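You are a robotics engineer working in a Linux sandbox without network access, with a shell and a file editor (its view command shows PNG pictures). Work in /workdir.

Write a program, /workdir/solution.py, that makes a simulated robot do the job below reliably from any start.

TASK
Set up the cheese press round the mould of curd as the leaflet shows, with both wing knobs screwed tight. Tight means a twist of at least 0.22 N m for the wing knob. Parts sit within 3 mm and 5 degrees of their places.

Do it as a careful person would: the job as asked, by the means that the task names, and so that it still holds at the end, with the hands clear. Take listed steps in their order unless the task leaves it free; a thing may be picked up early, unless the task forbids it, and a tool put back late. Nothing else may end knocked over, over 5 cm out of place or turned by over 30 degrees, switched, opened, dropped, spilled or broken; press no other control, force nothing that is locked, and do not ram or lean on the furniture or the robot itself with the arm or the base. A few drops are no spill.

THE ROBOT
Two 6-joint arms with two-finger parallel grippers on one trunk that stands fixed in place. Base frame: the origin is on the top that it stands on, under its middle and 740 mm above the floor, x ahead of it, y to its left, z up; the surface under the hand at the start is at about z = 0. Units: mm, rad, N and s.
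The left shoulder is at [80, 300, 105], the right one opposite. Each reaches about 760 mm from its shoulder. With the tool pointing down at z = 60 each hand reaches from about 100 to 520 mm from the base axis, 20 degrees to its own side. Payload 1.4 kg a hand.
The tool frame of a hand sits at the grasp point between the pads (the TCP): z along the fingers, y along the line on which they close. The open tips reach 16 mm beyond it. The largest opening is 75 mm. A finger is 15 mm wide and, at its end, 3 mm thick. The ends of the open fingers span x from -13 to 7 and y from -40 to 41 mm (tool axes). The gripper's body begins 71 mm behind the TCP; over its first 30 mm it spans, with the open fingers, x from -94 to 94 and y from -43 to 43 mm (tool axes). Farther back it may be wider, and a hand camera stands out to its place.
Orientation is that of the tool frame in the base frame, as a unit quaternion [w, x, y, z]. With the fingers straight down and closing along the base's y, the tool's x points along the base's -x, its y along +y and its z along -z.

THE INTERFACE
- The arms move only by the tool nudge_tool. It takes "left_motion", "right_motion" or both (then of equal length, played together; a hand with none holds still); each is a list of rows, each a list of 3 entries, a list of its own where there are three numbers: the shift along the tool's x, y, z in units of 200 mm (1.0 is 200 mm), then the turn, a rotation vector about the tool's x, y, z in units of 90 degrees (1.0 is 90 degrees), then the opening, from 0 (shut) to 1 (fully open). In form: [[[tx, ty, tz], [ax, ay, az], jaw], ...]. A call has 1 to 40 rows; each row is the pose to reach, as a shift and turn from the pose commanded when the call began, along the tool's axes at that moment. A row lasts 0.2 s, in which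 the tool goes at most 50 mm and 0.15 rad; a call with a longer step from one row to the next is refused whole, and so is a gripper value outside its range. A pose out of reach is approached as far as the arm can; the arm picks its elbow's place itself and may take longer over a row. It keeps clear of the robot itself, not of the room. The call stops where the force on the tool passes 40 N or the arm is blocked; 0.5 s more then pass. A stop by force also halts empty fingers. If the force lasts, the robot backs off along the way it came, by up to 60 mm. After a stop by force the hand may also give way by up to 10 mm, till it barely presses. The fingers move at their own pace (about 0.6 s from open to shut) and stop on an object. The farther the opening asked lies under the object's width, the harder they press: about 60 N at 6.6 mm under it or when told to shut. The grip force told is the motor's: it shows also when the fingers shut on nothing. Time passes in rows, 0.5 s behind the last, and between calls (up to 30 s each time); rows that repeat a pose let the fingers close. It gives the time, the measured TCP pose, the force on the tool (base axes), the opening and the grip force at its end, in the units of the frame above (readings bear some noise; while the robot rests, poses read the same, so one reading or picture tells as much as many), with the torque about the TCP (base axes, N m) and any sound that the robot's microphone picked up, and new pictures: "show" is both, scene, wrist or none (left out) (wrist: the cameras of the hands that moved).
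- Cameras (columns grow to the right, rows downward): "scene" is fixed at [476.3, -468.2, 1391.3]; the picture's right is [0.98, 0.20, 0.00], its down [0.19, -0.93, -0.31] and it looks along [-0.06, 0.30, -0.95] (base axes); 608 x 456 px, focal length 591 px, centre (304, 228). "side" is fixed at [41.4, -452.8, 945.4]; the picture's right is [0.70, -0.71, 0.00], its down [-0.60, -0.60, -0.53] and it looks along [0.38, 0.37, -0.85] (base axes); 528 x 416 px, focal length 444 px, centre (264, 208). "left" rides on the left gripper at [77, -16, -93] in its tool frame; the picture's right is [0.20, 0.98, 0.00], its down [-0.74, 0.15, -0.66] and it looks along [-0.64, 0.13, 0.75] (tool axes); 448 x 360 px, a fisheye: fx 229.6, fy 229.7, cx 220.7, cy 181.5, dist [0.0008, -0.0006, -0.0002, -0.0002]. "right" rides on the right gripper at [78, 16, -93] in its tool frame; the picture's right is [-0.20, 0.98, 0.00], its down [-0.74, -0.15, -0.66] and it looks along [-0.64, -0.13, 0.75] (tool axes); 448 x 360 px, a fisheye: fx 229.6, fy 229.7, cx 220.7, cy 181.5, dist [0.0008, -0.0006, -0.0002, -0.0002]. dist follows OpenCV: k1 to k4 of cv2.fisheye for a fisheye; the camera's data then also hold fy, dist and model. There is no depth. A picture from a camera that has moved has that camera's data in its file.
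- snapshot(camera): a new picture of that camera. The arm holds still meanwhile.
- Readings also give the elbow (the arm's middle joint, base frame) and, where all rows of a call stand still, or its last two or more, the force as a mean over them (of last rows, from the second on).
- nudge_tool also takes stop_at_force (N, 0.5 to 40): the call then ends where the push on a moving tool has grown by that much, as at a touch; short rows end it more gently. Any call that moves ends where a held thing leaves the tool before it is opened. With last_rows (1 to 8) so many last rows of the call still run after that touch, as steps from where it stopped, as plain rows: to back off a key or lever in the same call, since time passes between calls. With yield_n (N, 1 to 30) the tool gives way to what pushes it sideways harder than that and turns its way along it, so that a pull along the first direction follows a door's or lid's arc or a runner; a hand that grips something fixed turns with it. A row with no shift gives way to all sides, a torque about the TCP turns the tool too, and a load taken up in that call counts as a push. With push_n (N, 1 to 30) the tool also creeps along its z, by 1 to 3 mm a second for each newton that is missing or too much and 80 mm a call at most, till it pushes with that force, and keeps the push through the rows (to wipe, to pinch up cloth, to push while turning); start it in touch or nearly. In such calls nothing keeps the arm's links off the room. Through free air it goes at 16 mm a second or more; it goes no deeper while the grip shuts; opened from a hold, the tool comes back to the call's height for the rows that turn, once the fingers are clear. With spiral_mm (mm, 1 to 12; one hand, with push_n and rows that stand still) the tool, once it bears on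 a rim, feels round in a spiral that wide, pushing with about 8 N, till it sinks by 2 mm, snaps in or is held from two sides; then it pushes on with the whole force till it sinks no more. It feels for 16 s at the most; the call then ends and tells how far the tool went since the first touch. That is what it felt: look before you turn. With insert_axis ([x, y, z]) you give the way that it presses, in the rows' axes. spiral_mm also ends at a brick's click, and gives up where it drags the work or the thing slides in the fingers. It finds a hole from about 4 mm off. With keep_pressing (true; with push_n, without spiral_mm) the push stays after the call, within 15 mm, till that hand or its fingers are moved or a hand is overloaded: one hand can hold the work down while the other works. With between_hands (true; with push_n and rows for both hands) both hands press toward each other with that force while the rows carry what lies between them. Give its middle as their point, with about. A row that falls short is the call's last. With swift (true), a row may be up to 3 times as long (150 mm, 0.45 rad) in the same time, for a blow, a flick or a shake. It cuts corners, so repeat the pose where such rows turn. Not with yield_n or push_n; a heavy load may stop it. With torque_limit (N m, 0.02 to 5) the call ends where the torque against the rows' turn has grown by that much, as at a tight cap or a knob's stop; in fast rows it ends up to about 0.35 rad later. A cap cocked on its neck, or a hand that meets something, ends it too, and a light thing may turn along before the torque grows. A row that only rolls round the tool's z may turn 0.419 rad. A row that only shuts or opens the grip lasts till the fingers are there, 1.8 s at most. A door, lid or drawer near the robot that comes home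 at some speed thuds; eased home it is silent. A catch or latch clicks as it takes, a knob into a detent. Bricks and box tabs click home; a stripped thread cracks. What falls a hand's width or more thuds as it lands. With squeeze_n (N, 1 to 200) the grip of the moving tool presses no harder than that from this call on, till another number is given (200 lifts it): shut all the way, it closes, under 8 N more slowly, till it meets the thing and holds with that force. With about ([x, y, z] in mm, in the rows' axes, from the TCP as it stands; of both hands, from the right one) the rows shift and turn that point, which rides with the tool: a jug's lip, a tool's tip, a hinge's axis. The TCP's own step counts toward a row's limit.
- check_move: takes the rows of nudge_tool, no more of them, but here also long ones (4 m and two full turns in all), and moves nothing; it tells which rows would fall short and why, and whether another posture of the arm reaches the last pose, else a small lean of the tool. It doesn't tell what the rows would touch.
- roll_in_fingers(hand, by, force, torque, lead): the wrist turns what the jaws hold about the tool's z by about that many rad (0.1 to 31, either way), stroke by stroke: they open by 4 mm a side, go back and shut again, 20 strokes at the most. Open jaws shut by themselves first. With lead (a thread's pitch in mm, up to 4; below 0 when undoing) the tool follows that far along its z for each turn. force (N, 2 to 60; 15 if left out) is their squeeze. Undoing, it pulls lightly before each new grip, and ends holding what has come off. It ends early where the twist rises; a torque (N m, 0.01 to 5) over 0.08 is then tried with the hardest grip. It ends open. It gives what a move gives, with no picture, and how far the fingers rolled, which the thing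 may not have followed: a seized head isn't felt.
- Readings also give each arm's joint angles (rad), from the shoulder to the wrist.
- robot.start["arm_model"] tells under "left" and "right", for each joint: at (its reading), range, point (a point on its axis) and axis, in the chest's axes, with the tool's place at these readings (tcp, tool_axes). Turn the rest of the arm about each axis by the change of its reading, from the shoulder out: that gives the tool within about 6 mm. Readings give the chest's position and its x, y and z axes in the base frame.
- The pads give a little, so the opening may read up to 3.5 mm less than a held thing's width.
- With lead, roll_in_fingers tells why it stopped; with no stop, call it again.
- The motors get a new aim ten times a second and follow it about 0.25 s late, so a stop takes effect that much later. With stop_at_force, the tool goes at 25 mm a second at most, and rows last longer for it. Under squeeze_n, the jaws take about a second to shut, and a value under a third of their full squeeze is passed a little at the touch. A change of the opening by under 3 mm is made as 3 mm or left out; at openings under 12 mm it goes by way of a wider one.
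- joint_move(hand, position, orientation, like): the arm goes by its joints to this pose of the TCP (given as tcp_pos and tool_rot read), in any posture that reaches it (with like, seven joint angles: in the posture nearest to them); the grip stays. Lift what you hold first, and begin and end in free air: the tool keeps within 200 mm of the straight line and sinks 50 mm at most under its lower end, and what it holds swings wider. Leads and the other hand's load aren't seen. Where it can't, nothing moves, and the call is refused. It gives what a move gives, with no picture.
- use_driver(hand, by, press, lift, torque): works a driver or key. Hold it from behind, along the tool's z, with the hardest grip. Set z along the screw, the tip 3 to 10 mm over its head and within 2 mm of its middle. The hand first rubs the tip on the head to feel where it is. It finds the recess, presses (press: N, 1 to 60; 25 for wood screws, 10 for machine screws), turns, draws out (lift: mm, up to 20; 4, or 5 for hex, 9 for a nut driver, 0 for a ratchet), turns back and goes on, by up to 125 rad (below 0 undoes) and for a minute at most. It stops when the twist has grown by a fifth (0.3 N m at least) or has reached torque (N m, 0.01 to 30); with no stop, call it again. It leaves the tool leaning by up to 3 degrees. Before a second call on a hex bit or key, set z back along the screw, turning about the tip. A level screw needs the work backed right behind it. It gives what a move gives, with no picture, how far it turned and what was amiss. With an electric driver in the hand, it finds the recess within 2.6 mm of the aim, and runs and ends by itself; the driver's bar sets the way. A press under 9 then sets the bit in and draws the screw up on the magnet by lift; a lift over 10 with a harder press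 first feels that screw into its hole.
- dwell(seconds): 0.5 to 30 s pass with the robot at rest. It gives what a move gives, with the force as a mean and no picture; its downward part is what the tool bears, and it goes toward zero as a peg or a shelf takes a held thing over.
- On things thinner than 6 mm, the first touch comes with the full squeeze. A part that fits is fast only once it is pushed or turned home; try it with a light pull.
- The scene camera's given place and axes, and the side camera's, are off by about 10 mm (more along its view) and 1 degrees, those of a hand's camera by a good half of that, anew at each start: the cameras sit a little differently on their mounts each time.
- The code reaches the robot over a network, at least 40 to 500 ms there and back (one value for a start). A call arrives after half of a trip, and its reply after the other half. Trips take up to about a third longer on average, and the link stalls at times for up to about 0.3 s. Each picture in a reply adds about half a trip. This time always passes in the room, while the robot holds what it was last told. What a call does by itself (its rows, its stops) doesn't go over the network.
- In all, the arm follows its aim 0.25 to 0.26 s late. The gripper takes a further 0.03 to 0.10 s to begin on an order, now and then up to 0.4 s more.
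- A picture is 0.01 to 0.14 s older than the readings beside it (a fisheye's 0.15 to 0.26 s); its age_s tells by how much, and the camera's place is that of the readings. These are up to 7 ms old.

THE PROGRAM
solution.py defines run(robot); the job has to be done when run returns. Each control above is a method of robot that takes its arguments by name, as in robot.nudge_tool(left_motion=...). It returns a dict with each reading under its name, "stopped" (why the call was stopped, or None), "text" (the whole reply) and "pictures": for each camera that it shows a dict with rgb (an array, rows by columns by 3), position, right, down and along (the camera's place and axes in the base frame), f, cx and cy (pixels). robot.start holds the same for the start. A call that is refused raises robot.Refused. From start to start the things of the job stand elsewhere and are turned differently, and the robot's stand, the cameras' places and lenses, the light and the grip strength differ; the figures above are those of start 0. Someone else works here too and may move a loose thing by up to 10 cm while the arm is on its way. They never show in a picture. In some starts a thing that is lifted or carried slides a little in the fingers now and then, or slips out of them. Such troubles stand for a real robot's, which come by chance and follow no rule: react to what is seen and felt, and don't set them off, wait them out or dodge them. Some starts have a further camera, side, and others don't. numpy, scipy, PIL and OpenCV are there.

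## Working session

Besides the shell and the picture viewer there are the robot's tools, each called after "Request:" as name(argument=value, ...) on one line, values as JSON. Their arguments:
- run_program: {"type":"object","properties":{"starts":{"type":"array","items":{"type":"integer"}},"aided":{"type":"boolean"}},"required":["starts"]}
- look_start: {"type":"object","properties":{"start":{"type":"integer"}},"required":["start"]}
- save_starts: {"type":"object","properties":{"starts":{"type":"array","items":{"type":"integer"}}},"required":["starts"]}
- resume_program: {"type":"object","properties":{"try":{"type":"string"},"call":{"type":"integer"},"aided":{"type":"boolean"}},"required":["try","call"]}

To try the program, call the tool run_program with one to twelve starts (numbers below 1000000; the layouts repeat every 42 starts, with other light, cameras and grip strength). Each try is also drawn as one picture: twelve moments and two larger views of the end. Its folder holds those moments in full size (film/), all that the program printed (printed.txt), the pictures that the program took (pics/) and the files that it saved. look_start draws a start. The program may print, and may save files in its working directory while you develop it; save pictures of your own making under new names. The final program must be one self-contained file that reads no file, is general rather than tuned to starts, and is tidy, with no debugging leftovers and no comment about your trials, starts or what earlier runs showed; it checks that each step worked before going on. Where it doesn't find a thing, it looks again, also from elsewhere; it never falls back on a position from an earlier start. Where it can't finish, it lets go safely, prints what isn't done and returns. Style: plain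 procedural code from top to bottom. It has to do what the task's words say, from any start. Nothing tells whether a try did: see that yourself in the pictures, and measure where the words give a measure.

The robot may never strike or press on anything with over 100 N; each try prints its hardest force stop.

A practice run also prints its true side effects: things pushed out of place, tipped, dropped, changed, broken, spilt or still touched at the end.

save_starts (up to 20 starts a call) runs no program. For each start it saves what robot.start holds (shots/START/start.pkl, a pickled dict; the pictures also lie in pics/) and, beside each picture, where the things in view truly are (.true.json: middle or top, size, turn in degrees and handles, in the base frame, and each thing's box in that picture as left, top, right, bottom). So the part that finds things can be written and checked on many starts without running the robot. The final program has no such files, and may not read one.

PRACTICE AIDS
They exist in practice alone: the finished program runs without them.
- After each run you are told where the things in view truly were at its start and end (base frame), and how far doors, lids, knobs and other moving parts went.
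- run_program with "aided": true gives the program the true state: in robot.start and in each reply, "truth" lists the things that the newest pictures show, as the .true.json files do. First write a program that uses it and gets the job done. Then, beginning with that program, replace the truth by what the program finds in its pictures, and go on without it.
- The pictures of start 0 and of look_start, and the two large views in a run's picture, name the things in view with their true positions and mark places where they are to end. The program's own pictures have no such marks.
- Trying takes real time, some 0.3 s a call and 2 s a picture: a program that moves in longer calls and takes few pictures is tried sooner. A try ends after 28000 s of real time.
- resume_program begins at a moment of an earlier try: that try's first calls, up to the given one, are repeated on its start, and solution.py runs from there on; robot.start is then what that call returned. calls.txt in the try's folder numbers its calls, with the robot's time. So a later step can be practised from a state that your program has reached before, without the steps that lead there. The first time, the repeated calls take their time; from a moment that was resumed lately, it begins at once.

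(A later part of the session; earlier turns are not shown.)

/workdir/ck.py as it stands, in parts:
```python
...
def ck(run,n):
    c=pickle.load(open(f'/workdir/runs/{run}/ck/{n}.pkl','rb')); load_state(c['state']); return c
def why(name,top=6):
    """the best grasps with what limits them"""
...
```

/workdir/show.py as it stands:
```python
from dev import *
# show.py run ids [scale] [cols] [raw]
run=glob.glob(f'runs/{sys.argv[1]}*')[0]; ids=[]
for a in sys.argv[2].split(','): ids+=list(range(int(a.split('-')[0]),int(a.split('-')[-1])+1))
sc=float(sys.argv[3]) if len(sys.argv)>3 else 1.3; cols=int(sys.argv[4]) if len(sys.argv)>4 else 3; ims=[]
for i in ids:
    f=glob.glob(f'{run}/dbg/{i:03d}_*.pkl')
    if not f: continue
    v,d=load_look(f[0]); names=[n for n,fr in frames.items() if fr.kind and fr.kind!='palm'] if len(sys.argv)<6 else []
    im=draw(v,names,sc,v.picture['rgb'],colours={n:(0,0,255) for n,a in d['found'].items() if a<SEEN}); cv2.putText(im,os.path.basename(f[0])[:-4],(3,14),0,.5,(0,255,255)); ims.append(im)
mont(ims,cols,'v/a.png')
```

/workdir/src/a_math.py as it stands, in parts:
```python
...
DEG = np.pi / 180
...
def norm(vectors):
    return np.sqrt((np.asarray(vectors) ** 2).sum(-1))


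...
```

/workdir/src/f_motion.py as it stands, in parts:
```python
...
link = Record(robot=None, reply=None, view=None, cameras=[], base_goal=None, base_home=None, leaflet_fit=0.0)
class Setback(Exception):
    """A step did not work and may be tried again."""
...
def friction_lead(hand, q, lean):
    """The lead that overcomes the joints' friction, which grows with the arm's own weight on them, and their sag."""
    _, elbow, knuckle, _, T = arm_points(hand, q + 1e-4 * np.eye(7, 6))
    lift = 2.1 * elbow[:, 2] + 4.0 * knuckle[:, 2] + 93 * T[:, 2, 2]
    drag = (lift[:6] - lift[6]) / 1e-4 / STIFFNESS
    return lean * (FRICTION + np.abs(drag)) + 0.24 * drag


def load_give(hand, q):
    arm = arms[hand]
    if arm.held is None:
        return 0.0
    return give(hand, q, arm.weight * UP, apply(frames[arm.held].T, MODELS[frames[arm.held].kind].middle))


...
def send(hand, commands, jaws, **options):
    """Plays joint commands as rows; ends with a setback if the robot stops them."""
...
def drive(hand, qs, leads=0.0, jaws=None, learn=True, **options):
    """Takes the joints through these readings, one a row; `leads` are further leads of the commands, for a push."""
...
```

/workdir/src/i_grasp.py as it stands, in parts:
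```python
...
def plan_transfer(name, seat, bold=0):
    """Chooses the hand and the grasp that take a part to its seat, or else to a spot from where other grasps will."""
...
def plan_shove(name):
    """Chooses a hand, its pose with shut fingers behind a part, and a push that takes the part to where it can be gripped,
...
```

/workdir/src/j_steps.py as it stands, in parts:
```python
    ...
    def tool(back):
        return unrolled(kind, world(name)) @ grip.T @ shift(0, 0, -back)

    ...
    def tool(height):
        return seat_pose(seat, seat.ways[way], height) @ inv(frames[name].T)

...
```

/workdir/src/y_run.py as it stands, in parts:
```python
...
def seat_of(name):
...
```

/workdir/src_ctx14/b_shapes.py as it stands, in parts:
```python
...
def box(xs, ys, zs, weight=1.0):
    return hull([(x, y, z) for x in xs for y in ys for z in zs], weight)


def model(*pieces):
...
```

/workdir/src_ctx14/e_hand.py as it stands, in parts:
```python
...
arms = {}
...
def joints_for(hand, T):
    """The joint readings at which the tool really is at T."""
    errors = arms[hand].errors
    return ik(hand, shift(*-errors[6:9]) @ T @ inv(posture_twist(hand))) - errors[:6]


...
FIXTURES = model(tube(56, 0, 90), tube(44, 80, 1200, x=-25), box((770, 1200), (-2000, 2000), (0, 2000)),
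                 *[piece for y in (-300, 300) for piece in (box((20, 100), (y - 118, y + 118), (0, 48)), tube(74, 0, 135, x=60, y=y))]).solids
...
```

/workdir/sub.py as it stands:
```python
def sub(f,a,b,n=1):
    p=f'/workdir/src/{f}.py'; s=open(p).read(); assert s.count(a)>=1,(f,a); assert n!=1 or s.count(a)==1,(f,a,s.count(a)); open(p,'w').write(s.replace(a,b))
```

```bash
cd /workdir && for s in 90 132 86 135; do echo "== $s"; grep -E "SHORT|would reach|plan (follower|knob 2)|shove|closed (follower|knob 2)|SETBACK" runs/058_start$s/log.txt | cut -d' ' -f1,3- | tr -s ' ' | sed 's/out of reach, approached as far as the arm can//; s/\.0\b//g' | cut -c1-170 | head -48; done
```

```text
== 90
[198 would reach right [-0. -0. -1.] [-0.5 -0.87 0. ] None
[198 plan follower right cost 7.27 tilt 0 [-3.36 0. 36.8 ] [[ 0. 0. 1.]
[201 SHORT ["right hand : row 4 (row 4: the arm would meet the robot's body; short by 6 mm and 0 rad)"] 5
[201 SETBACK the right arm fell short 
[211 would reach left [-0.53 -0.53 -0.67] [ 0.47 0.47 -0.74] 11 
[212 would reach right [ 0. 0. -1.] [ 1. -0. 0.] 9, 14, 15, 16 
[213 would reach right [ 0.45 0.14 -0.88] [-0.37 -0.87 -0.32] 11, 12, 13, 14, 15, 16 
[214 would reach right [ 0.3 0.17 -0.94] [-0.81 -0.47 -0.34] 14, 15, 16 
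[215 would reach right [-0.34 0. -0.94] [ 0.94 -0. -0.34] 9, 14, 15, 16 
[216 would reach right [ 0.34 -0. -0.94] [ 0.94 -0. 0.34] 9, 10, 11, 12, 13, 14, 15, 16 
[217 would reach right [ 0.46 -0.11 -0.88] [0.76 0.57 0.32] 8, 9, 10, 11, 12, 13, 14, 15, 16 
[218 would reach right [ 0. 0. -1.] [0.87 0.5 0. ] 8, 9, 10, 11, 12, 13, 14, 15, 16 
[219 would reach right [ 0.17 0.3 -0.94] [-0.47 -0.81 -0.34] 14, 15, 16 
[220 would reach right [ 0.3 -0.17 -0.94] [0.5 0.87 0. ] 8, 9, 10, 11, 12, 13, 14, 15, 16 
[221 would reach right [ 0.3 0.17 -0.94] [-0.81 -0.47 -0.34] 14, 15, 16 
[222 would reach right [-0.34 0. -0.94] [ 0.94 -0. -0.34] 9, 14, 15, 16 
[223 would reach right [ 0.3 0.17 -0.94] [0.81 0.47 0.34] 8, 12, 13, 14, 15, 16 
[224 would reach right [ 0.45 0.14 -0.88] [-0.37 -0.87 -0.32] 11, 12, 13, 14, 15, 16 
[225 would reach right [ 0.34 -0. -0.94] [ 0.94 -0. 0.34] 9, 10, 11, 12, 13, 14, 15, 16 
[226 would reach right [ 0.46 -0.11 -0.88] [0.76 0.57 0.32] 8, 9, 10, 11, 12, 13, 14, 15, 16 
[226 plan follower left cost 13.58 tilt 48 [-8.79 0. 35.39] None
[233 SHORT ["left hand : row 3 (row 3: the arm would meet the robot's body; short by 6 mm and 0 rad)"] 4
[233 SETBACK the left arm fell short 
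[240 SHORT ["left hand : row 1 (row 1: the arm would meet the robot's body; short by 17 mm and 0.035 rad)"] 40
[240 SETBACK the left arm fell short 
[252 would reach left [-0.47 -0.47 -0.74] [ 0.53 0.53 -0.67] 11 
[253 would reach right [ 0.34 -0.32 -0.88] [0.94 0.12 0.32] 9, 10, 11, 12, 13, 14, 15, 16 
[254 would reach right [ 0. 0. -1.] [0.87 0.5 0. ] 8, 9, 10, 11, 12, 13, 14, 15, 16 
[255 would reach right [ 0.53 0.36 -0.77] [-0.24 -0.81 -0.54] 10, 11, 12, 13, 14, 15, 16 
[256 would reach right [ 0. 0. -1.] [-1. 0. 0.] 13, 14, 15, 16 
[257 would reach right [-0.34 0. -0.94] [ 0.94 -0. -0.34] 9, 14, 15, 16 
[258 would reach right [ 0.3 -0.17 -0.94] [0.5 0.87 0. ] 8, 9, 10, 11, 12, 13, 14, 15, 16 
[259 would reach right [ 0.3 0.17 -0.94] [-0.81 -0.47 -0.34] 14, 15, 16 
[260 would reach right [ 0.17 0.3 -0.94] [-0.47 -0.81 -0.34] 14, 15, 16 
[261 would reach right [ 0.34 -0. -0.94] [ 0.94 -0. 0.34] 9, 10, 11, 12, 13, 14, 15, 16 
[262 would reach right [ 0.46 -0.11 -0.88] [0.76 0.57 0.32] 8, 9, 10, 11, 12, 13, 14, 15, 16 
[263 would reach right [-0.3 -0.17 -0.94] [-0.81 -0.47 0.34] None
[263 plan follower left cost 13.63 tilt 42 [-8.39 0. 36.29] None
[270 SHORT ["left hand : row 2 (row 2: the arm would meet the robot's body; short by 4 mm and 0.017 rad)"] 2
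[270 SETBACK the left arm fell short 
[282 would reach left [-0.47 -0.47 -0.74] [ 0.53 0.53 -0.67] 11 
[283 would reach right [-0.3 -0.17 -0.94] [-0.81 -0.47 0.34] None
[283 plan follower left cost 16.45 tilt 42 [-8.39 0. 36.29] None
[290 SHORT ["left hand : row 2 (row 2: the arm would meet the robot's body; short by 3 mm and 0 rad)"] 4
[290 SETBACK the left arm fell short 
[297 SHORT ["left hand : row 1 (row 1: the arm would meet the robot's body; short by 7 mm and 0.035 rad)"] 40
[297 SETBACK the left arm fell short 
[312 would reach right [ 0. 0. -1.] [-0.26 -0.97 -0. ] None
== 132
[112 would reach left [-0.47 -0.47 -0.74] [ 0.53 0.53 -0.67] None
[114 would reach right [ 0.34 -0. -0.94] [ 0.94 -0. 0.34] 9, 10, 11, 12, 13, 14, 15, 16 
[115 would reach right [ 0.64 0.04 -0.77] [-0.61 -0.58 -0.54] 11, 12, 13, 14, 15, 16 
[116 would reach right [ 0.34 -0. -0.94] [ 0.94 -0. 0.34] 9, 10, 11, 12, 13, 14, 15, 16 
[117 would reach right [-0.34 0. -0.94] [ 0.94 -0. -0.34] 9, 13, 14, 15, 16 
[118 would reach right [ 0.64 0.04 -0.77] [-0.61 -0.58 -0.54] 11, 12, 13, 14, 15, 16 
[119 would reach right [ 0.34 -0. -0.94] [ 0.94 -0. 0.34] 9, 10, 11, 12, 13, 14, 15, 16 
[120 would reach right [ 0. 0. -1.] [-1. 0. 0.] 13, 14, 15, 16 
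[121 would reach right [ 0.45 0.14 -0.88] [-0.37 -0.87 -0.32] 14, 15, 16 
[122 would reach right [-0.3 -0.17 -0.94] [-0.81 -0.47 0.34] 14, 15, 16 
[123 would reach right [-0.34 0. -0.94] [ 0.94 -0. -0.34] 9, 13, 14, 15, 16 
[124 would reach right [ 0.64 0.04 -0.77] [-0.61 -0.58 -0.54] 11, 12, 13, 14, 15, 16 
[125 would reach left [-0.57 0. -0.82] [ 0.82 -0. -0.57] 9, 12, 13 
[126 would reach right [ 0.34 -0. -0.94] [ 0.94 -0. 0.34] 9, 10, 11, 12, 13, 14, 15, 16 
[127 would reach right [ 0.46 -0.11 -0.88] [0.76 0.57 0.32] 8, 9, 10, 11, 12, 13, 14, 15, 16 
[128 would reach right [ 0. 0. -1.] [-1. 0. 0.] 13, 14, 15, 16 
[128 plan follower left cost 7.14 tilt 42 [-8.39 0. 36.29] None
[135 SHORT ["left hand : row 2 (row 2: the arm would meet the robot's body; short by 5 mm and 0 rad)"] 4
[135 SETBACK the left arm fell short 
[142 SHORT ["left hand : row 1 (row 1: the arm would meet the robot's body; short by 12 mm and 0.035 rad)"] 40
[142 SETBACK the left arm fell short 
[154 would reach left [-0.47 -0.47 -0.74] [ 0.53 0.53 -0.67] 11 
[155 would reach right [ 0. 0. -1.] [ 1. -0. 0.] 9, 14, 15, 16 
[156 would reach right [ 0.34 -0.32 -0.88] [0.94 0.12 0.32] 9, 11, 12, 13, 14, 15, 16 
[157 would reach right [-0.3 -0.17 -0.94] [-0.81 -0.47 0.34] 14, 15, 16 
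[158 would reach right [ 0.64 0.04 -0.77] [-0.61 -0.58 -0.54] 11, 12, 13, 14, 15, 16 
[159 would reach right [-0.34 0. -0.94] [ 0.94 -0. -0.34] 9, 13, 14, 15, 16 
[160 would reach right [ 0.45 0.14 -0.88] [-0.37 -0.87 -0.32] 14, 15, 16 
[161 would reach right [ 0.34 -0.32 -0.88] [0.94 0.12 0.32] 9, 11, 12, 13, 14, 15, 16 
[162 would reach left [-0.57 -0.28 -0.77] [ 0.82 -0.2 -0.54] 9, 14, 15 
[163 would reach right [-0.57 -0.28 -0.77] [ 0.82 -0.2 -0.54] 9, 10, 11, 12, 13, 14, 15, 16 
[164 would reach right [ 0.46 -0.11 -0.88] [0.76 0.57 0.32] 8, 9, 10, 11, 12, 13, 14, 15, 16 
[165 would reach right [-0.3 -0.17 -0.94] [-0.81 -0.47 0.34] 14, 15, 16 
[166 would reach right [ 0.3 0.17 -0.94] [-0.81 -0.47 -0.34] 14, 15, 16 
[167 would reach right [ 0. 0. -1.] [-1. 0. 0.] 13, 14, 15, 16 
[168 would reach right [ 0. 0. -1.] [ 1. -0. 0.] 9, 14, 15, 16 
[169 would reach left [-0.57 0. -0.82] [ 0.82 -0. -0.57] 9, 12, 13, 14, 15, 16 
[169 plan follower left cost 15.77 tilt 42 [-8.39 0. 36.29] None
[177 SHORT ["left hand : row 2 (row 2: the arm would meet the robot's body; short by 4 mm and 0 rad)"] 4
[177 SETBACK the left arm fell short 
[189 would reach left [-0.47 -0.47 -0.74] [ 0.53 0.53 -0.67] 11 
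[190 would reach right [ 0.64 0.04 -0.77] [-0.61 -0.58 -0.54] 11, 12, 13, 14, 15, 16 
[191 would reach left [-0.57 0. -0.82] [ 0.82 -0. -0.57] 9, 12, 14, 15, 16 
[192 would reach right [-0.57 -0.28 -0.77] [ 0.82 -0.2 -0.54] 9, 10, 11, 12, 13, 14, 15, 16 
[193 would reach right [ 0. 0. -1.] [ 1. -0. 0.] 9, 14, 15, 16 
[194 would reach right [ 0.45 0.14 -0.88] [-0.37 -0.87 -0.32] 14, 15, 16 
[195 would reach right [-0.3 -0.17 -0.94] [-0.81 -0.47 0.34] 14, 15, 16 
[196 would reach right [ 0.34 -0.32 -0.88] [0.94 0.12 0.32] 9, 11, 12, 13, 14, 15, 16 
== 86
[44 would reach right [ 0.55 -0.15 -0.82] [-0.79 0.21 -0.57] None
[71 plan follower right cost 1.71 tilt 48 [-8.79 0. 31.39] None
[78 closed follower 39.8 [ 0.4 -0.25 0.79]
[459 would reach right [-0.33 0.48 -0.81] [-0.46 0.67 0.59] None
[459 plan knob 2 right cost 6.65 tilt 54 [ -0. -10.78 22.49] None
[464 SETBACK the knob 2 isn't where it was 
[477 would reach right [-0.45 0.14 -0.88] [-0.37 0.87 0.32] 12, 13, 14, 15, 16 
[478 would reach right [-0.45 0.14 -0.88] [-0.37 0.87 0.32] 12, 13, 14, 15, 16 
[479 would reach right [-0.45 0.14 -0.88] [-0.37 0.87 0.32] 12, 13, 14, 15, 16 
[480 would reach right [-0.45 -0.14 -0.88] [-0.37 -0.87 0.32] 14, 15, 16 
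[481 would reach right [-0.45 0.14 -0.88] [-0.37 0.87 0.32] 15, 16 
[482 would reach right [-0.45 -0.14 -0.88] [-0.37 -0.87 0.32] 14, 15, 16 
[483 would reach right [-0.32 0.34 -0.88] [0.12 0.94 0.32] 11, 12, 13, 14, 15, 16 
[484 would reach right [-0.45 0.14 -0.88] [-0.37 0.87 0.32] 15, 16 
[485 would reach right [-0.45 -0.14 -0.88] [-0.37 -0.87 0.32] 14, 15, 16 
[486 would reach right [-0.32 0.34 -0.88] [0.12 0.94 0.32] 11, 12, 13, 14, 15, 16 
[487 would reach right [-0.45 0.14 -0.88] [-0.37 0.87 0.32] 15, 16 
[488 would reach right [-0.45 -0.14 -0.88] [-0.37 -0.87 0.32] 14, 15, 16 
[489 would reach right [-0.32 0.34 -0.88] [0.12 0.94 0.32] 11, 12, 13, 14, 15, 16 
[490 would reach right [-0.45 -0.14 -0.88] [-0.37 -0.87 0.32] 14, 15, 16 
[491 would reach right [-0.45 0.14 -0.88] [-0.37 0.87 0.32] 15, 16 
[491 shove knob 2 right 59.6 inf [0. 1. 0.] [[ -0.45 0.14 -0.88]
[536 would reach left [-0.23 -0.74 -0.63] [-0.25 0.67 -0.7 ] 12, 13, 14, 16 
[537 would reach right [-0.32 -0.34 -0.88] [ 0.12 -0.94 0.32] 12, 13, 14, 15, 16 
[538 would reach right [-0.17 -0.3 -0.94] [-0.87 0.5 0. ] 12, 13, 14, 15, 16 
[539 would reach left [-0.23 -0.74 -0.63] [-0.25 0.67 -0.7 ] 12, 13, 14, 16 
[540 would reach right [-0.32 -0.34 -0.88] [ 0.12 -0.94 0.32] 12, 13, 14, 15, 16 
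[541 would reach right [-0.34 -0.32 -0.88] [-0.94 0.12 0.32] None
[541 shove knob 2 right 23.9 inf [ 0.71 -0.71 0. ] [[ -0.34 -0.32 -0.88]
[565 would reach right [-0.46 -0.11 -0.88] [-0.76 0.57 0.32] None
[565 shove knob 2 right 14.1 inf [0. 1. 0.] [[ -0.46 -0.11 -0.88]
[581 would reach right [-0.34 -0.32 -0.88] [-0.94 0.12 0.32] 12 
[582 would reach right [-0.34 -0.32 -0.88] [-0.94 0.12 0.32] 12 
[583 would reach left [-0.23 -0.74 -0.63] [-0.25 0.67 -0.7 ] 12, 13, 14 
[584 would reach right [-0.46 -0.11 -0.88] [-0.76 0.57 0.32] 11, 12, 13, 14 
[585 would reach right [-0.34 -0.32 -0.88] [-0.94 0.12 0.32] 12 
[586 would reach left [-0.23 -0.74 -0.63] [-0.25 0.67 -0.7 ] 12, 13, 14 
[587 would reach right [-0.46 -0.11 -0.88] [-0.76 0.57 0.32] 11, 12, 13, 14 
[588 would reach left [-0.23 -0.74 -0.63] [-0.25 0.67 -0.7 ] 12, 13, 14 
[589 would reach right [-0.34 -0.32 -0.88] [-0.94 0.12 0.32] 12 
[590 would reach right [-0.46 -0.11 -0.88] [-0.76 0.57 0.32] 11, 12, 13, 14 
[591 would reach left [-0.23 -0.74 -0.63] [-0.25 0.67 -0.7 ] 12, 13, 14 
[592 would reach right [-0.34 -0.32 -0.88] [-0.94 0.12 0.32] 12 
[593 would reach right [-0.46 -0.11 -0.88] [-0.76 0.57 0.32] 11, 12, 13, 14 
[594 would reach left [-0.23 -0.74 -0.63] [-0.25 0.67 -0.7 ] 12, 13, 14 
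[595 would reach right [-0.34 -0.32 -0.88] [-0.94 0.12 0.32] 12 
[595 shove knob 2 right 52.3 inf [ 0.71 -0.71 0. ] [[ -0.34 -0.32 -0.88]
[597 SHORT ["right hand : row 17 (row 17: the arm would meet the robot's body; short by 6 mm and 0.035 rad)"] 18
== 135
[133 plan follower left cost 1.32 tilt 48 [-8.79 0. 31.39] None
[142 closed follower 40.7 [-2.93 -0.31 -0.5 ]
[198 would reach left [-0.06 -0.47 -0.88] [ 0.12 0.88 -0.47] None
[260 would reach left [ 0.33 0.33 -0.88] [-0.62 -0.62 -0.47] None
[535 would reach left [-0.45 -0.55 -0.71] [ 0.45 0.55 -0.71] None
[535 plan knob 2 left cost 13.09 tilt 90 [-17.28 5.71 11.6 ] [[ 0. -1. 0. ]
[543 SHORT ["left hand : row 3 (row 3: the arm would meet the robot's body; short by 3 mm and 0 rad)"] 4
[543 SETBACK the left arm fell short 
[557 would reach left [-0.44 -0.55 -0.71] [ 0.44 0.55 -0.71] None
[559 would reach right [-0.34 -0.32 -0.88] [-0.94 0.12 0.32] None
[559 shove knob 2 right 6.2 7.5 [0. 1. 0.] [[ -0.34 -0.32 -0.88]
[580 would reach left [ 0.02 -0.71 -0.71] [-0.02 0.71 -0.71] None
[580 plan knob 2 left cost 12.89 tilt 90 [-17.28 5.71 11.6 ] [[ 0. -1. 0. ]
[582 SETBACK the knob 2 has moved 
[592 would reach right [-0.26 -0.02 -0.96] [-0.96 -0.06 0.26] 15 
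[593 would reach right [-0.5 -0.03 -0.86] [-0.86 -0.06 0.5 ] 15 
[594 would reach right [-0.01 -0. -1. ] [-1. -0.07 0.01] 13, 14, 15 
[595 would reach right [-0.5 -0.03 -0.86] [-0.86 -0.06 0.5 ] 15 
[596 would reach left [ 0.04 -0.71 -0.71] [-0.05 0.71 -0.71] None
[596 plan knob 2 left cost 17.29 tilt 90 [-17.28 5.71 11.6 ] [[ 0. -1. 0. ]
[603 closed knob 2 23.2 [-5.93 0.48 0.02]
[613 plan knob 2 right cost 3.06 tilt 66 [ -0. -11.69 20.13] None
[621 closed knob 2 47.5 [0.16 1.73 0.37]
```

```bash
cd /workdir && python3 - <<'E'
from sub import sub
sub('e_hand','''

def hand_balls(hand, gap):''','''KEEP_OUT = FIXTURES + model(*[box((21, 92), (y - 113, y + 113), (0, 61)) for y in (-300, 300)]).solids


def hand_balls(hand, gap):''')
sub('e_hand','''    fixtures = [([solid], np.eye(4)) for solid in FIXTURES]
''','''    fixtures, keep_out = ([([solid], np.eye(4)) for solid in solids] for solids in (FIXTURES, KEEP_OUT))
''')
sub('e_hand','''balls[:, 3] - 3, fixtures, limit))''','''balls[:, 3] - 3, keep_out, limit))''')
sub('e_hand','''    least = np.minimum(least, (norm(mine[:, len(link_radii) - 1:, None] - links[:, None, :3]) - my_radii[len(link_radii) - 1:, None] - 45).min((1, 2)) + 15)
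''','''    upper_arm, wrist = np.linspace(links[:, 0], links[:, 2], 7, axis=1), len(link_radii) - 1
    least = np.minimum(least, (norm(mine[:, wrist:, None] - upper_arm[:, None]) - my_radii[wrist:, None] - 33).min((1, 2)))
''')
sub('f_motion','''def drive(hand, qs, leads=0.0, jaws=None, learn=True, **options):
    """Takes the joints through these readings, one a row; `leads` are further leads of the commands, for a push."""
    arm, commands, lean = arms[hand], [], np.zeros(6)
    if np.isnan(qs).any():
        raise Setback(f"the {hand} arm can't reach that far")
    for before, q in zip([arm.q, *qs], qs):
        lean = np.clip(lean + (q - before) / (0.2 * DEG), -1, 1)
        commands.append(q + arm.bias + friction_lead(hand, q, lean) + load_give(hand, q))
    send(hand, np.array(commands) + leads, arm.jaw if jaws is None else jaws, **options)
''','''def drive(hand, qs, leads=0.0, jaws=None, learn=True, **options):
    """Takes the joints through these readings, one a row; `leads` are further leads of the commands, for a push."""
    arm = arms[hand]
    commands, lean = commands_for(hand, qs)
    send(hand, commands + leads, arm.jaw if jaws is None else jaws, **options)
''')
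sub('f_motion','''def motion(hand, rows):''','''def commands_for(hand, qs):
    """The commands that take the joints through these readings, and the way in which each joint goes at the end."""
    arm, commands, lean = arms[hand], [], np.zeros(6)
    if np.isnan(qs).any():
        raise Setback(f"the {hand} arm can't reach that far")
    for before, q in zip([arm.q, *qs], qs):
        lean = np.clip(lean + (q - before) / (0.2 * DEG), -1, 1)
        commands.append(q + arm.bias + friction_lead(hand, q, lean) + load_give(hand, q))
    return np.array(commands), lean


def motion(hand, rows):''')
sub('f_motion','''    qs = joints_for(hand, poses)
    rows = [(q, min(opening / 75, 1)) for q in [*np.linspace(arms[hand].command, qs[0], 13)[1:], *qs[1:]]]
    try:
''','''    qs = joints_for(hand, poses)
    try:
        rows = [(command, min(opening / 75, 1)) for command in commands_for(hand, [*np.linspace(arms[hand].q, qs[0], 13)[1:], *qs[1:]])[0]]
''')
sub('f_motion','''    except link.robot.Refused:
        return True
''','''    except (Setback, link.robot.Refused):
        return True
''')
sub('j_steps','''        arms[plan.hand].mishaps.append(plan.tool)''','''        arms[plan.hand].mishaps += [plan.tool] * (1 + int(plan.cost / 6))''')
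sub('j_steps','plan.opening + 8)','plan.opening + 4)')
sub('y_run','for attempt in range(10):','for attempt in range(16):')
E
grep -n "def model" -A14 src/b_shapes.py | head -30
cat > t75.py <<'E'
from ck import *
for run,n,name in (('054_start90',125,'follower'),):
    ck(run,n); t=time.time()
    p=plan_transfer(name,seat_of(name)); print(p.hand,p.cost,p.pick_cost,p.tool[:3].round(2),time.time()-t)
    s=plan_shove(name); print(s.cost,s.hand,s.way,s.tool[:3].round(2),time.time()-t)
    why(name)
E
./py t75.py
```

```text
64:def model(*pieces):
65-    solids = [solid for piece in pieces for solid in piece[0]]
66-    edges = np.vstack([edge for piece in pieces for edge in piece[1]])
67-    corners = np.vstack([solid.corners for solid in solids])
68-    middle = (corners.min(0) + corners.max(0)) / 2
69-    return Record(solids=solids, edges=edges[edges[:, 7] > 0], corners=corners, middle=middle,
70-                  radius=norm(corners - middle).max() + 1)
71-
72-
73-def solid_distance(solid, p):
74-    """Distance from points to a solid, below zero inside; somewhat too small off a hull's corners."""
75-    if solid.planes is not None:
76-        return (p @ solid.planes[:, :3].T + solid.planes[:, 3]).max(-1)
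77-    r = np.hypot(p[..., 0] - solid.x, p[..., 1] - solid.y)
78-    radial = np.maximum(r - solid.wide, solid.bore - r) if solid.bore else r - solid.wide
right 6.676409075985733 3.1063103591976233 [[  -0.49   -0.87    0.09   24.73]
 [  -0.85    0.5     0.15 -152.94]
 [  -0.17   -0.     -0.98   40.35]] 0.14793133735656738
12.044398369740593 right [1. 0. 0.] [[   1.     -0.      0.    -25.11]
 [  -0.     -1.      0.   -148.72]
 [   0.      0.     -1.     20.1 ]] 1.2199137210845947
right 4.6 room 0.18 tcp [  25. -153.   40.] z [ 0.09  0.15 -0.98] w 42.5 {None: np.float64(4.6)}
right 2.6 room 0.05 tcp [  26. -149.   42.] z [-0.18 -0.18 -0.97] w 42.5 {None: np.float64(2.6)}
right 2.1 room 0.2 tcp [  25. -153.   36.] z [ 0.09  0.15 -0.98] w 42.5 {None: np.float64(2.1)}
right 1.9 room 0.2 tcp [  24. -154.   39.] z [ 0.17  0.3  -0.94] w 42.5 {None: np.float64(1.9)}
right 0.5 room 0.06 tcp [  26. -149.   38.] z [-0.18 -0.18 -0.97] w 42.5 {None: np.float64(0.5)}
right 0.3 room 0.14 tcp [  25. -152.   41.] z [ 0. -0. -1.] w 42.5 {None: np.float64(0.3)}
```

```bash
cd /workdir && cat summ.py; ./py summ.py 058 | cut -c1-220; W=170 ./lg 058_start129 '= fit pin' | tail -32
```

```text
import sys,glob,re
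for run in sorted(glob.glob(f'/workdir/runs/{sys.argv[1]}*'),key=lambda r:int(r.split('start')[-1])):
    out=[];cur=None
    for l in open(run+'/log.txt',errors='replace'):
        m=re.match(r'\[(\d+) (\d+)s\]\s+(.*)',l)
        if not m: continue
        c,t,x=int(m[1]),int(m[2]),m[3]
        if x.startswith('====='):
            if cur: out.append((cur,c,t))
            n=x[6:].split(' checkpoint')[0].replace('fit ','').replace('wooden_bar','W').replace('metal_bar','M').replace('spring ','s').replace('washer ','w').replace('knob ','k').replace('tighten ','T').replace('follower','fol').replace('set_base base','base').replace('turn ','t')
            cur=dict(n=n,c=c,t=t,g=0,r=0,e=0,d=0,b=0,prev='')
        elif cur:
            if x.startswith('closed'): cur['g']+=1
            if x.startswith('sunk'):
                if cur['prev']!='sunk': cur['e']+=1
                else: cur['r']+=1
            if x.startswith('down') and float(x.split()[1])>7: cur['d']+=1
            if x.startswith('SETBACK'): cur['b']+=1
            if not x.startswith(('LAG','rose')): cur['prev']=x.split()[0]
    if cur: out.append((cur,c,t))
    print(run.split('/')[-1][4:],' '.join(f"{k['n']}:{c-k['c']}"+''.join(f"{a}{k[a]}" for a,lim in (('g',1),('e',1),('r',1),('d',0),('b',0)) if k[a]>lim) for k,c,t in out if c>k['c']))
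start86 dish:35 mould:28 fol:30 block:26 W:75e2r3d3 s1:54g2 s2:35 M:39 w1:33 w2:60e2r6 k1:34 k2:422g3b5 pin:49
start90 base:40 dish:106g3 mould:39 fol:224b7 block:61g2 W:46r3 s1:56d1 s2:36 M:46 w1:42 w2:29 k1:124g5b2 k2:37 pin:78b1
start102 dish:72g2 mould:36 fol:48b1 block:135g5 W:61g2 s1:38 s2:41 M:46g2 w1:35 w2:40 k1:71g2b2 k2:86g2e2r5 pin:47
start121 dish:47 mould:37 fol:41 block:29 W:119g3e2b1 s1:55g2 s2:68g2d1b1 M:42 w1:33 w2:37r5 k1:39 k2:261g5e5r13b3 pin:43
start123 dish:52 mould:30 fol:32 block:55g2b1 W:97g3d5 s1:58g2b1 s2:39 M:51g2 w1:34 w2:36 k1:33 k2:37 pin:47
start125 dish:82g2e2r5 mould:40 fol:44b1 block:57g2 W:63g2d3 s1:39 s2:35 M:51g2 w1:35 w2:36 k1:37 k2:32 pin:54
start129 base:41 dish:56 mould:24 fol:34 block:38 W:51d6 s1:61g2 s2:40 M:33 w1:40 w2:34 k1:56g2 k2:40 pin:56
start131 dish:33 mould:41 fol:34 block:39 W:66g2d1 s1:198g2e5r8b1 s2:43d1 M:54g2 w1:37 w2:33 k1:60g2 k2:200g3e3r9b1 pin:46
start132 base:38 dish:35 mould:30 fol:211g2b4 block:49g2 W:44 s1:43d1 s2:35 M:34 w1:35 w2:31 k1:52g2 k2:38 pin:43
start133 dish:43 mould:32 fol:34 block:29 W:101g3d6 s1:35 s2:37 M:58g2 w1:27 w2:35 k1:56g2 k2:39 pin:55
start135 dish:91e3r10 mould:32 fol:32 block:31 W:61g2 s1:39 s2:49 M:59g2 w1:42 w2:40 k1:47g2 k2:121g2r4b2 pin:37
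start174 base:38 dish:41 mould:34 fol:61 block:55g2 W:36 s1:48d1 s2:35 M:34 w1:34 w2:36 k1:49g2 k2:44r4 pin:53r2b1
[583 belief - truth [-1. 2. -2.]
[587 sunk [[1.1, 1.1, -7.9]] [1.4, 1.4, 0.8]
[589 look 176 left 10 {'metal_bar': 0.57, 'pin': 0.6}
[590 look 177 right 6 {'metal_bar': 0.7, 'pin': 0.68}
[590 runs free [-22.69] -22 1.5
[591 down 0 lean 0.4 [1.3, 1.5, 1.9]
[592 down 0.5 lean 0.2 [1.8, 2, 1.8]
[593 look 178 left 10 {'metal_bar': 0.6, 'pin': 0.65}
[594 look 179 right 8 {'metal_bar': 0.53, 'pin': 0.62}
[594 true up [[-1.2, -1.5, 0.6], [-1.2, -1.5, 0.6]] []
[598 look 180 left 10 {'metal_bar': 0.64, 'pin': 0.71}
[599 look 181 right 8 {'metal_bar': 0.55, 'pin': 0.62}
[599 true up [[0.1, -0.5, 2.1], [0, -0.5, 2.1]] []
[603 look 182 left 10 {'metal_bar': 0.63, 'pin': 0.73}
[604 look 183 right 8 {'metal_bar': 0.55, 'pin': 0.62}
[604 true up [[0.6, 0.3, 1.6], [0.4, 0.2, 1.6]] []
[608 look 184 left 10 {'metal_bar': 0.62, 'pin': 0.71}
[609 look 185 right 8 {'metal_bar': 0.54, 'pin': 0.64}
[609 true up [[0.5, 0.4, 1.6], [0.2, 0.3, 1.6]] []
[613 look 186 left 10 {'metal_bar': 0.62, 'pin': 0.71}
[614 look 187 right 8 {'metal_bar': 0.56, 'pin': 0.64}
[614 true up [[0.3, 0.2, 1.1], [0.1, 0.1, 1.1]] []
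[615 seated [ 0.8 0.15 -0.29] [-2.8, -0.9, 4.3]
[619 look 188 right 8 {'pin': 0.73}
[620 look 189 left 9 {'pin': 0.68}
[620 placed pin seen [0.73 0.68] [ 1.73 -0.67 160.45] high -0 lean 0.1
[620 misfit 0.29 -0 0.1 0
[620 misfit 0.29 -0 0.1 0
[620 truth base [494, -64, 112] [0, 224] 31 0
[620 truth pin [497, -64, 203] [160, 246] -97 0
[620 mine [499.85 -58.14 159.38] 15.7 base [497.84 -58.39 -1.12] 30.7
[620 ===== [] checkpoint 620 cpu 103 wall 1782 MB 322
```

```bash
cd /workdir && W=170 ./lg 058_start174 '= fit pin' | head -40; W=170 ./lg 058_start131 '= fit spring 1' | grep -v "look\|belief" | head -60
```

```text
[563 ===== fit pin checkpoint 563 cpu 102 wall 1445 MB 322
[563 plan pin left cost inf tilt 0 [-2.94 0. 85.7 ] None
[563 SETBACK there is no way to take the pin 
[564 look 175 scene 9 {'base': 0.55}
[565 look 176 side 6 {'base': 0.56, 'washer 1': 0.29}
[566 look 177 scene 10 {'pin': 0.13}
[566 search scene unsure [] missing []
[567 look 179 side 6 {}
[567 search side unsure [] missing []
[568 look 181 left 9 {}
[568 search left unsure [] missing []
[569 look 183 right 9 {}
[569 search right unsure [] missing []
[572 look 185 scene 10 {'pin': 0.15}
[572 forgot pin 0.15 0.06 1
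[572 search scene unsure ['pin'] missing []
[573 look 187 side 10 {'washer 2': 0.28, 'pin': 0.66}
[573 search side unsure [] missing []
[573 plan pin left cost 1.23 tilt 54 [-9.58 0. 79.32] None
[575 look 189 left 9 {'pin': 0.84}
[577 look 190 left 9 {'pin': 0.74}
[580 closed pin 16.7 [-1.96 0.13 0.62]
[582 look 191 left 10 {'pin': 0.63}
[582 place pin cost 0.57 drop 0
[584 look 192 left 6 {'pin': 0.42}
[585 look 193 left 6 {'pin': 0.41}
[588 look 194 right 10 {'metal_bar': 0.64, 'pin': 0.42}
[589 look 195 left 7 {'metal_bar': 0.78, 'pin': 0.37}
[592 lined up 2 2.9 [[0.9, -0.4, 6.4]]
[592 belief - truth [ 3. 2. -3.]
[593 look 196 right 10 {'metal_bar': 0.65, 'pin': 0.43}
[594 look 197 left 7 {'metal_bar': 0.71, 'pin': 0.36}
[597 lined up 2 0.7 [[0.3, -0.4, 5.5]]
[597 belief - truth [ 3. -1. -0.]
[601 sunk [[2.9, -0.9, -2.1]] [1.4, -0.7, 1.5]
[602 sunk [[2, -0.8, -3.4]] [4, -1.3, 1.8]
[603 sunk [[2.6, -1.1, -7.3]] [1.7, -0.8, -0.3]
[605 look 198 right 10 {'metal_bar': 0.69, 'pin': 0.65}
[606 look 199 left 9 {'metal_bar': 0.72, 'pin': 0.52}
[606 runs free [-21.9] -22 0.5
[221 ===== fit spring 1 checkpoint 221 cpu 57 wall 564 MB 323
[221 plan spring 1 left cost 1.23 tilt 42 [-8.1 0. 28.34] None
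[229 closed spring 1 21.1 [ 0.14 -0.43 1.44]
[231 place spring 1 cost 0.48 drop 0
[234 place spring 1 cost 0.46 drop 0
[244 lined up 2 6.4 [[5.7, -2.5, 12.4]]
[249 lined up 2 7.1 [[3.9, -1.1, 11.8]]
[254 lined up 2 5 [[4.3, -0.9, 11.8]]
[259 lined up 2 4.9 [[4.2, -1.1, 11.7]]
[263 sunk [[7.7, -2.5, 4.3]] [3.3, -1.1, 2.3]
[264 sunk [[8.4, -2.3, 2.4]] [4.2, -1.2, 2]
[265 sunk [[8.9, -3.6, -0.2]] [6.8, -2.4, 1.8]
[268 runs free [-13.36] -22 15.9
[276 lined up 2 5.9 [[5.2, -1.8, 12.8]]
[281 lined up 2 6.3 [[5.5, -2.1, 12.8]]
[286 lined up 2 6.5 [[5.5, -2.3, 12.9]]
[291 lined up 2 6.5 [[5.4, -2.2, 12.7]]
[295 sunk [[7.7, -3.1, 7.3]] [4.1, -1.4, 2.1]
[296 sunk [[9.5, -3.1, 3]] [4.9, -1.6, 1.6]
[297 sunk [[10, -4.7, 0.4]] [6.4, -1.2, 1.1]
[300 runs free [-15.08] -22 19
[308 lined up 2 12.9 [[11.6, -4.3, 19]]
[313 lined up 2 13.9 [[11.9, -4.5, 19]]
[318 lined up 2 14.1 [[12.1, -4.7, 19.4]]
[323 lined up 2 14 [[12.1, -4.6, 19.1]]
[327 LAG [ 0.26 -0.21 2.05 7.01 0.14 -0.33] clock: 529.9 left_tcp_pos: [397.9, 191.8, 228.8] left_tool_rot: [0.463, 0.132, 0.876, 0] left_contact_force: [5.2, -2.4, 4.2] 
[327 sunk [[13.4, -5.5, 14.3]] [5.2, -2.4, 4.2]
[328 LAG [ 0.26 -0.71 1.72 7.41 0.03 -0.03] clock: 534.5 left_tcp_pos: [399.1, 191.4, 225.9] left_tool_rot: [0.452, 0.139, 0.881, 0.002] left_contact_force: [7.5, -1.6, 2
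[328 sunk [[14.6, -6.1, 10.8]] [7.5, -1.6, 2.4]
[329 LAG [ 0.33 -0.3 1.28 7.8 0.08 0.24] clock: 539.2 left_tcp_pos: [399, 190.9, 224.4] left_tool_rot: [0.455, 0.138, 0.88, 0.003] left_contact_force: [6.7, -0.9, 1.8] le
[329 sunk [[14.5, -6.5, 9.4]] [6.7, -0.9, 1.8]
[332 runs free [-13.72] -22 21.9
[333 LAG [-0.36 0.43 -1.18 7.43 -0.26 0.81] clock: 545.1 left_tcp_pos: [398.1, 190.4, 231.2] left_tool_rot: [0.408, 0.141, 0.902, 0.001] left_contact_force: [3.4, -1.6, -
[339 LAG [ 0.19 -0.71 1.46 7.55 1.67 -0.47] clock: 550.4 left_tcp_pos: [396.9, 190.3, 230.6] left_tool_rot: [0.439, 0.137, 0.888, -0.005] left_contact_force: [6.4, -3.4, 
[340 LAG [ 0.38 -0.14 0.99 7.57 1.54 -0.41] clock: 551.5 left_tcp_pos: [397.4, 190.6, 230.5] left_tool_rot: [0.439, 0.136, 0.888, -0.004] left_contact_force: [5.9, -2.6, 
[340 lined up 2 18.5 [[14.5, -8.5, 21.7]]
[343 LAG [ 0.51 0.49 -0.44 7.35 1.67 0.54] clock: 553.3 left_tcp_pos: [397.3, 189.7, 231] left_tool_rot: [0.432, 0.138, 0.891, -0.004] left_contact_force: [4.1, -0.3, -0.
[344 LAG [ 0.37 -0.96 1.69 7.47 1.51 0.41] clock: 554.4 left_tcp_pos: [397.1, 190, 230.8] left_tool_rot: [0.433, 0.138, 0.891, -0.003] left_contact_force: [7.1, -2.7, 2.6
[345 LAG [ 0.28 -0.95 1.67 7.49 1.51 0.56] clock: 555.5 left_tcp_pos: [397.1, 190, 230.7] left_tool_rot: [0.433, 0.138, 0.891, -0.003] left_contact_force: [7.5, -2.2, 2.8
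[345 lined up 2 18.4 [[15, -8.8, 21.6]]
[348 LAG [ 0.29 -0.85 1.5 7.72 0.69 0.63] clock: 557.4 left_tcp_pos: [396.9, 190, 230.9] left_tool_rot: [0.435, 0.136, 0.89, 0.001] left_contact_force: [6.8, -3, 2.4] lef
[349 LAG [-0.16 -0.74 1.24 7.7 0.13 -0.26] clock: 558.5 left_tcp_pos: [397.4, 191.5, 230.7] left_tool_rot: [0.435, 0.133, 0.891, 0.002] left_contact_force: [6.9, -3, 2.4]
[350 LAG [ 0.12 -0.77 1.24 7.64 -0.03 -0.62] clock: 559.7 left_tcp_pos: [396.7, 190.2, 231.1] left_tool_rot: [0.435, 0.136, 0.89, 0.001] left_contact_force: [7.4, -2.4, 1
[350 lined up 2 18.6 [[15.1, -7.7, 22.2]]
[353 LAG [-0.26 -0.88 1.26 7.75 -0.28 -0.43] clock: 561.6 left_tcp_pos: [397.3, 191.5, 230.9] left_tool_rot: [0.435, 0.134, 0.89, 0.002] left_contact_force: [6.2, -3.3, 2
[354 LAG [ 0.04 -0.87 1.07 7.68 -0.31 -0.43] clock: 562.7 left_tcp_pos: [396.8, 190.5, 231.1] left_tool_rot: [0.435, 0.136, 0.89, 0.001] left_contact_force: [7.5, -2.1, 0
[355 LAG [-0.07 -0.86 1.28 7.73 -0.04 -0.22] clock: 563.7 left_tcp_pos: [397.4, 191.7, 231] left_tool_rot: [0.435, 0.134, 0.89, 0.002] left_contact_force: [6.1, -2, 2.2] 
[355 lined up 2 18.4 [[16.1, -6.2, 21.8]]
[356 LAG [ 0.07 -0.51 1.67 7.81 -0.16 -0.39] clock: 566.6 left_tcp_pos: [396.6, 190, 230.6] left_tool_rot: [0.44, 0.135, 0.888, -0.001] left_contact_force: [7.4, -2, 3.2]
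[357 LAG [-0.39 0.76 1.89 7.64 -0.1 -0.58] clock: 567.7 left_tcp_pos: [397.3, 190.8, 230.6] left_tool_rot: [0.439, 0.134, 0.888, 0.001] left_contact_force: [5.4, -1.9, 3.
[358 LAG [-0.26 0.12 1.71 7.8 -0.64 -0.43] clock: 568.8 left_tcp_pos: [397, 190.4, 230.5] left_tool_rot: [0.44, 0.135, 0.888, 0] left_contact_force: [5.4, -1.8, 3.1] left
[359 LAG [-0.08 -0.01 2.15 8.02 -0.04 -0.22] clock: 572.5 left_tcp_pos: [397.9, 191.1, 227.4] left_tool_rot: [0.449, 0.132, 0.884, -0.003] left_contact_force: [5.7, -2, 4
[359 sunk [[16.1, -6.6, 19.1]] [5.7, -2, 4.3]
[360 LAG [-0. -0.37 1.68 8.66 -0.12 -0.11] clock: 577.1 left_tcp_pos: [398.4, 189.5, 224.5] left_tool_rot: [0.439, 0.138, 0.888, -0.001] left_contact_force: [7.6, -2, 2.7
[360 sunk [[16.7, -8.4, 15.6]] [7.6, -2, 2.7]
[361 LAG [ 0.33 -0.35 1.37 8.76 0.33 0.3 ] clock: 581.9 left_tcp_pos: [399.4, 189.1, 221.6] left_tool_rot: [0.439, 0.138, 0.888, -0.001] left_contact_force: [6.8, -1.5, 3
[361 sunk [[17.7, -8.8, 12.7]] [6.8, -1.5, 3.5]
[364 runs free [-13.62] -22 22.7
[365 LAG [-0.56 0.2 -0.83 7.7 -0.64 0.75] clock: 587.8 left_tcp_pos: [398.2, 189.5, 227.8] left_tool_rot: [0.387, 0.141, 0.911, -0.001] left_contact_force: [4.2, -0.8, -2
[366 SETBACK the spring 1 doesn't go in 
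```

```bash
cd /workdir && W=170 ./lg 058_start131 '= fit spring 1' | grep "look\|belief" | sed -n 1,30p
```

```text
[224 look 69 left 5 {'spring 1': 0.88}
[226 look 70 left 5 {'spring 1': 0.76}
[231 look 71 left 3 {'spring 1': 0.58}
[233 look 72 left 5 {'spring 1': 0.25}
[234 look 73 left 5 {'spring 1': 0.41}
[236 look 74 left 4 {'spring 1': 0.43}
[237 look 75 left 4 {'spring 1': 0.49}
[240 look 76 right 4 {'base': 0.52, 'spring 1': 0.21}
[241 look 77 left 4 {'base': 0.68, 'spring 1': 0.4}
[244 belief - truth [-0. -2. 9.]
[245 look 78 right 4 {'base': 0.54, 'spring 1': 0.25}
[246 look 79 left 4 {'base': 0.68, 'spring 1': 0.38}
[249 belief - truth [-5. 2. 16.]
[250 look 80 right 4 {'base': 0.58, 'spring 1': 0.25}
[251 look 81 left 4 {'base': 0.67, 'spring 1': 0.3}
[254 belief - truth [-3. 1. 16.]
[255 look 82 right 4 {'base': 0.5, 'spring 1': 0.28}
[256 look 83 left 4 {'base': 0.66, 'spring 1': 0.29}
[259 belief - truth [-4. 1. 16.]
[267 look 84 right 4 {'base': 0.53, 'spring 1': 0.47}
[268 look 85 left 4 {'base': 0.68, 'spring 1': 0.43}
[270 look 86 left 4 {'spring 1': 0.52}
[272 look 87 right 4 {'base': 0.56, 'spring 1': 0.26}
[273 look 88 left 4 {'base': 0.69, 'spring 1': 0.44}
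[276 belief - truth [-3. 0. 17.]
[277 look 89 right 4 {'base': 0.61, 'spring 1': 0.23}
[278 look 90 left 4 {'base': 0.69, 'spring 1': 0.39}
[281 belief - truth [-4. -0. 20.]
[282 look 91 right 4 {'base': 0.61, 'spring 1': 0.21}
[283 look 92 left 4 {'base': 0.7, 'spring 1': 0.45}
```

```bash
cd /workdir && ./py show.py 058_start131 71,72,73,75,76,79,90,91 1.0 4
```

```text
(no output)
```

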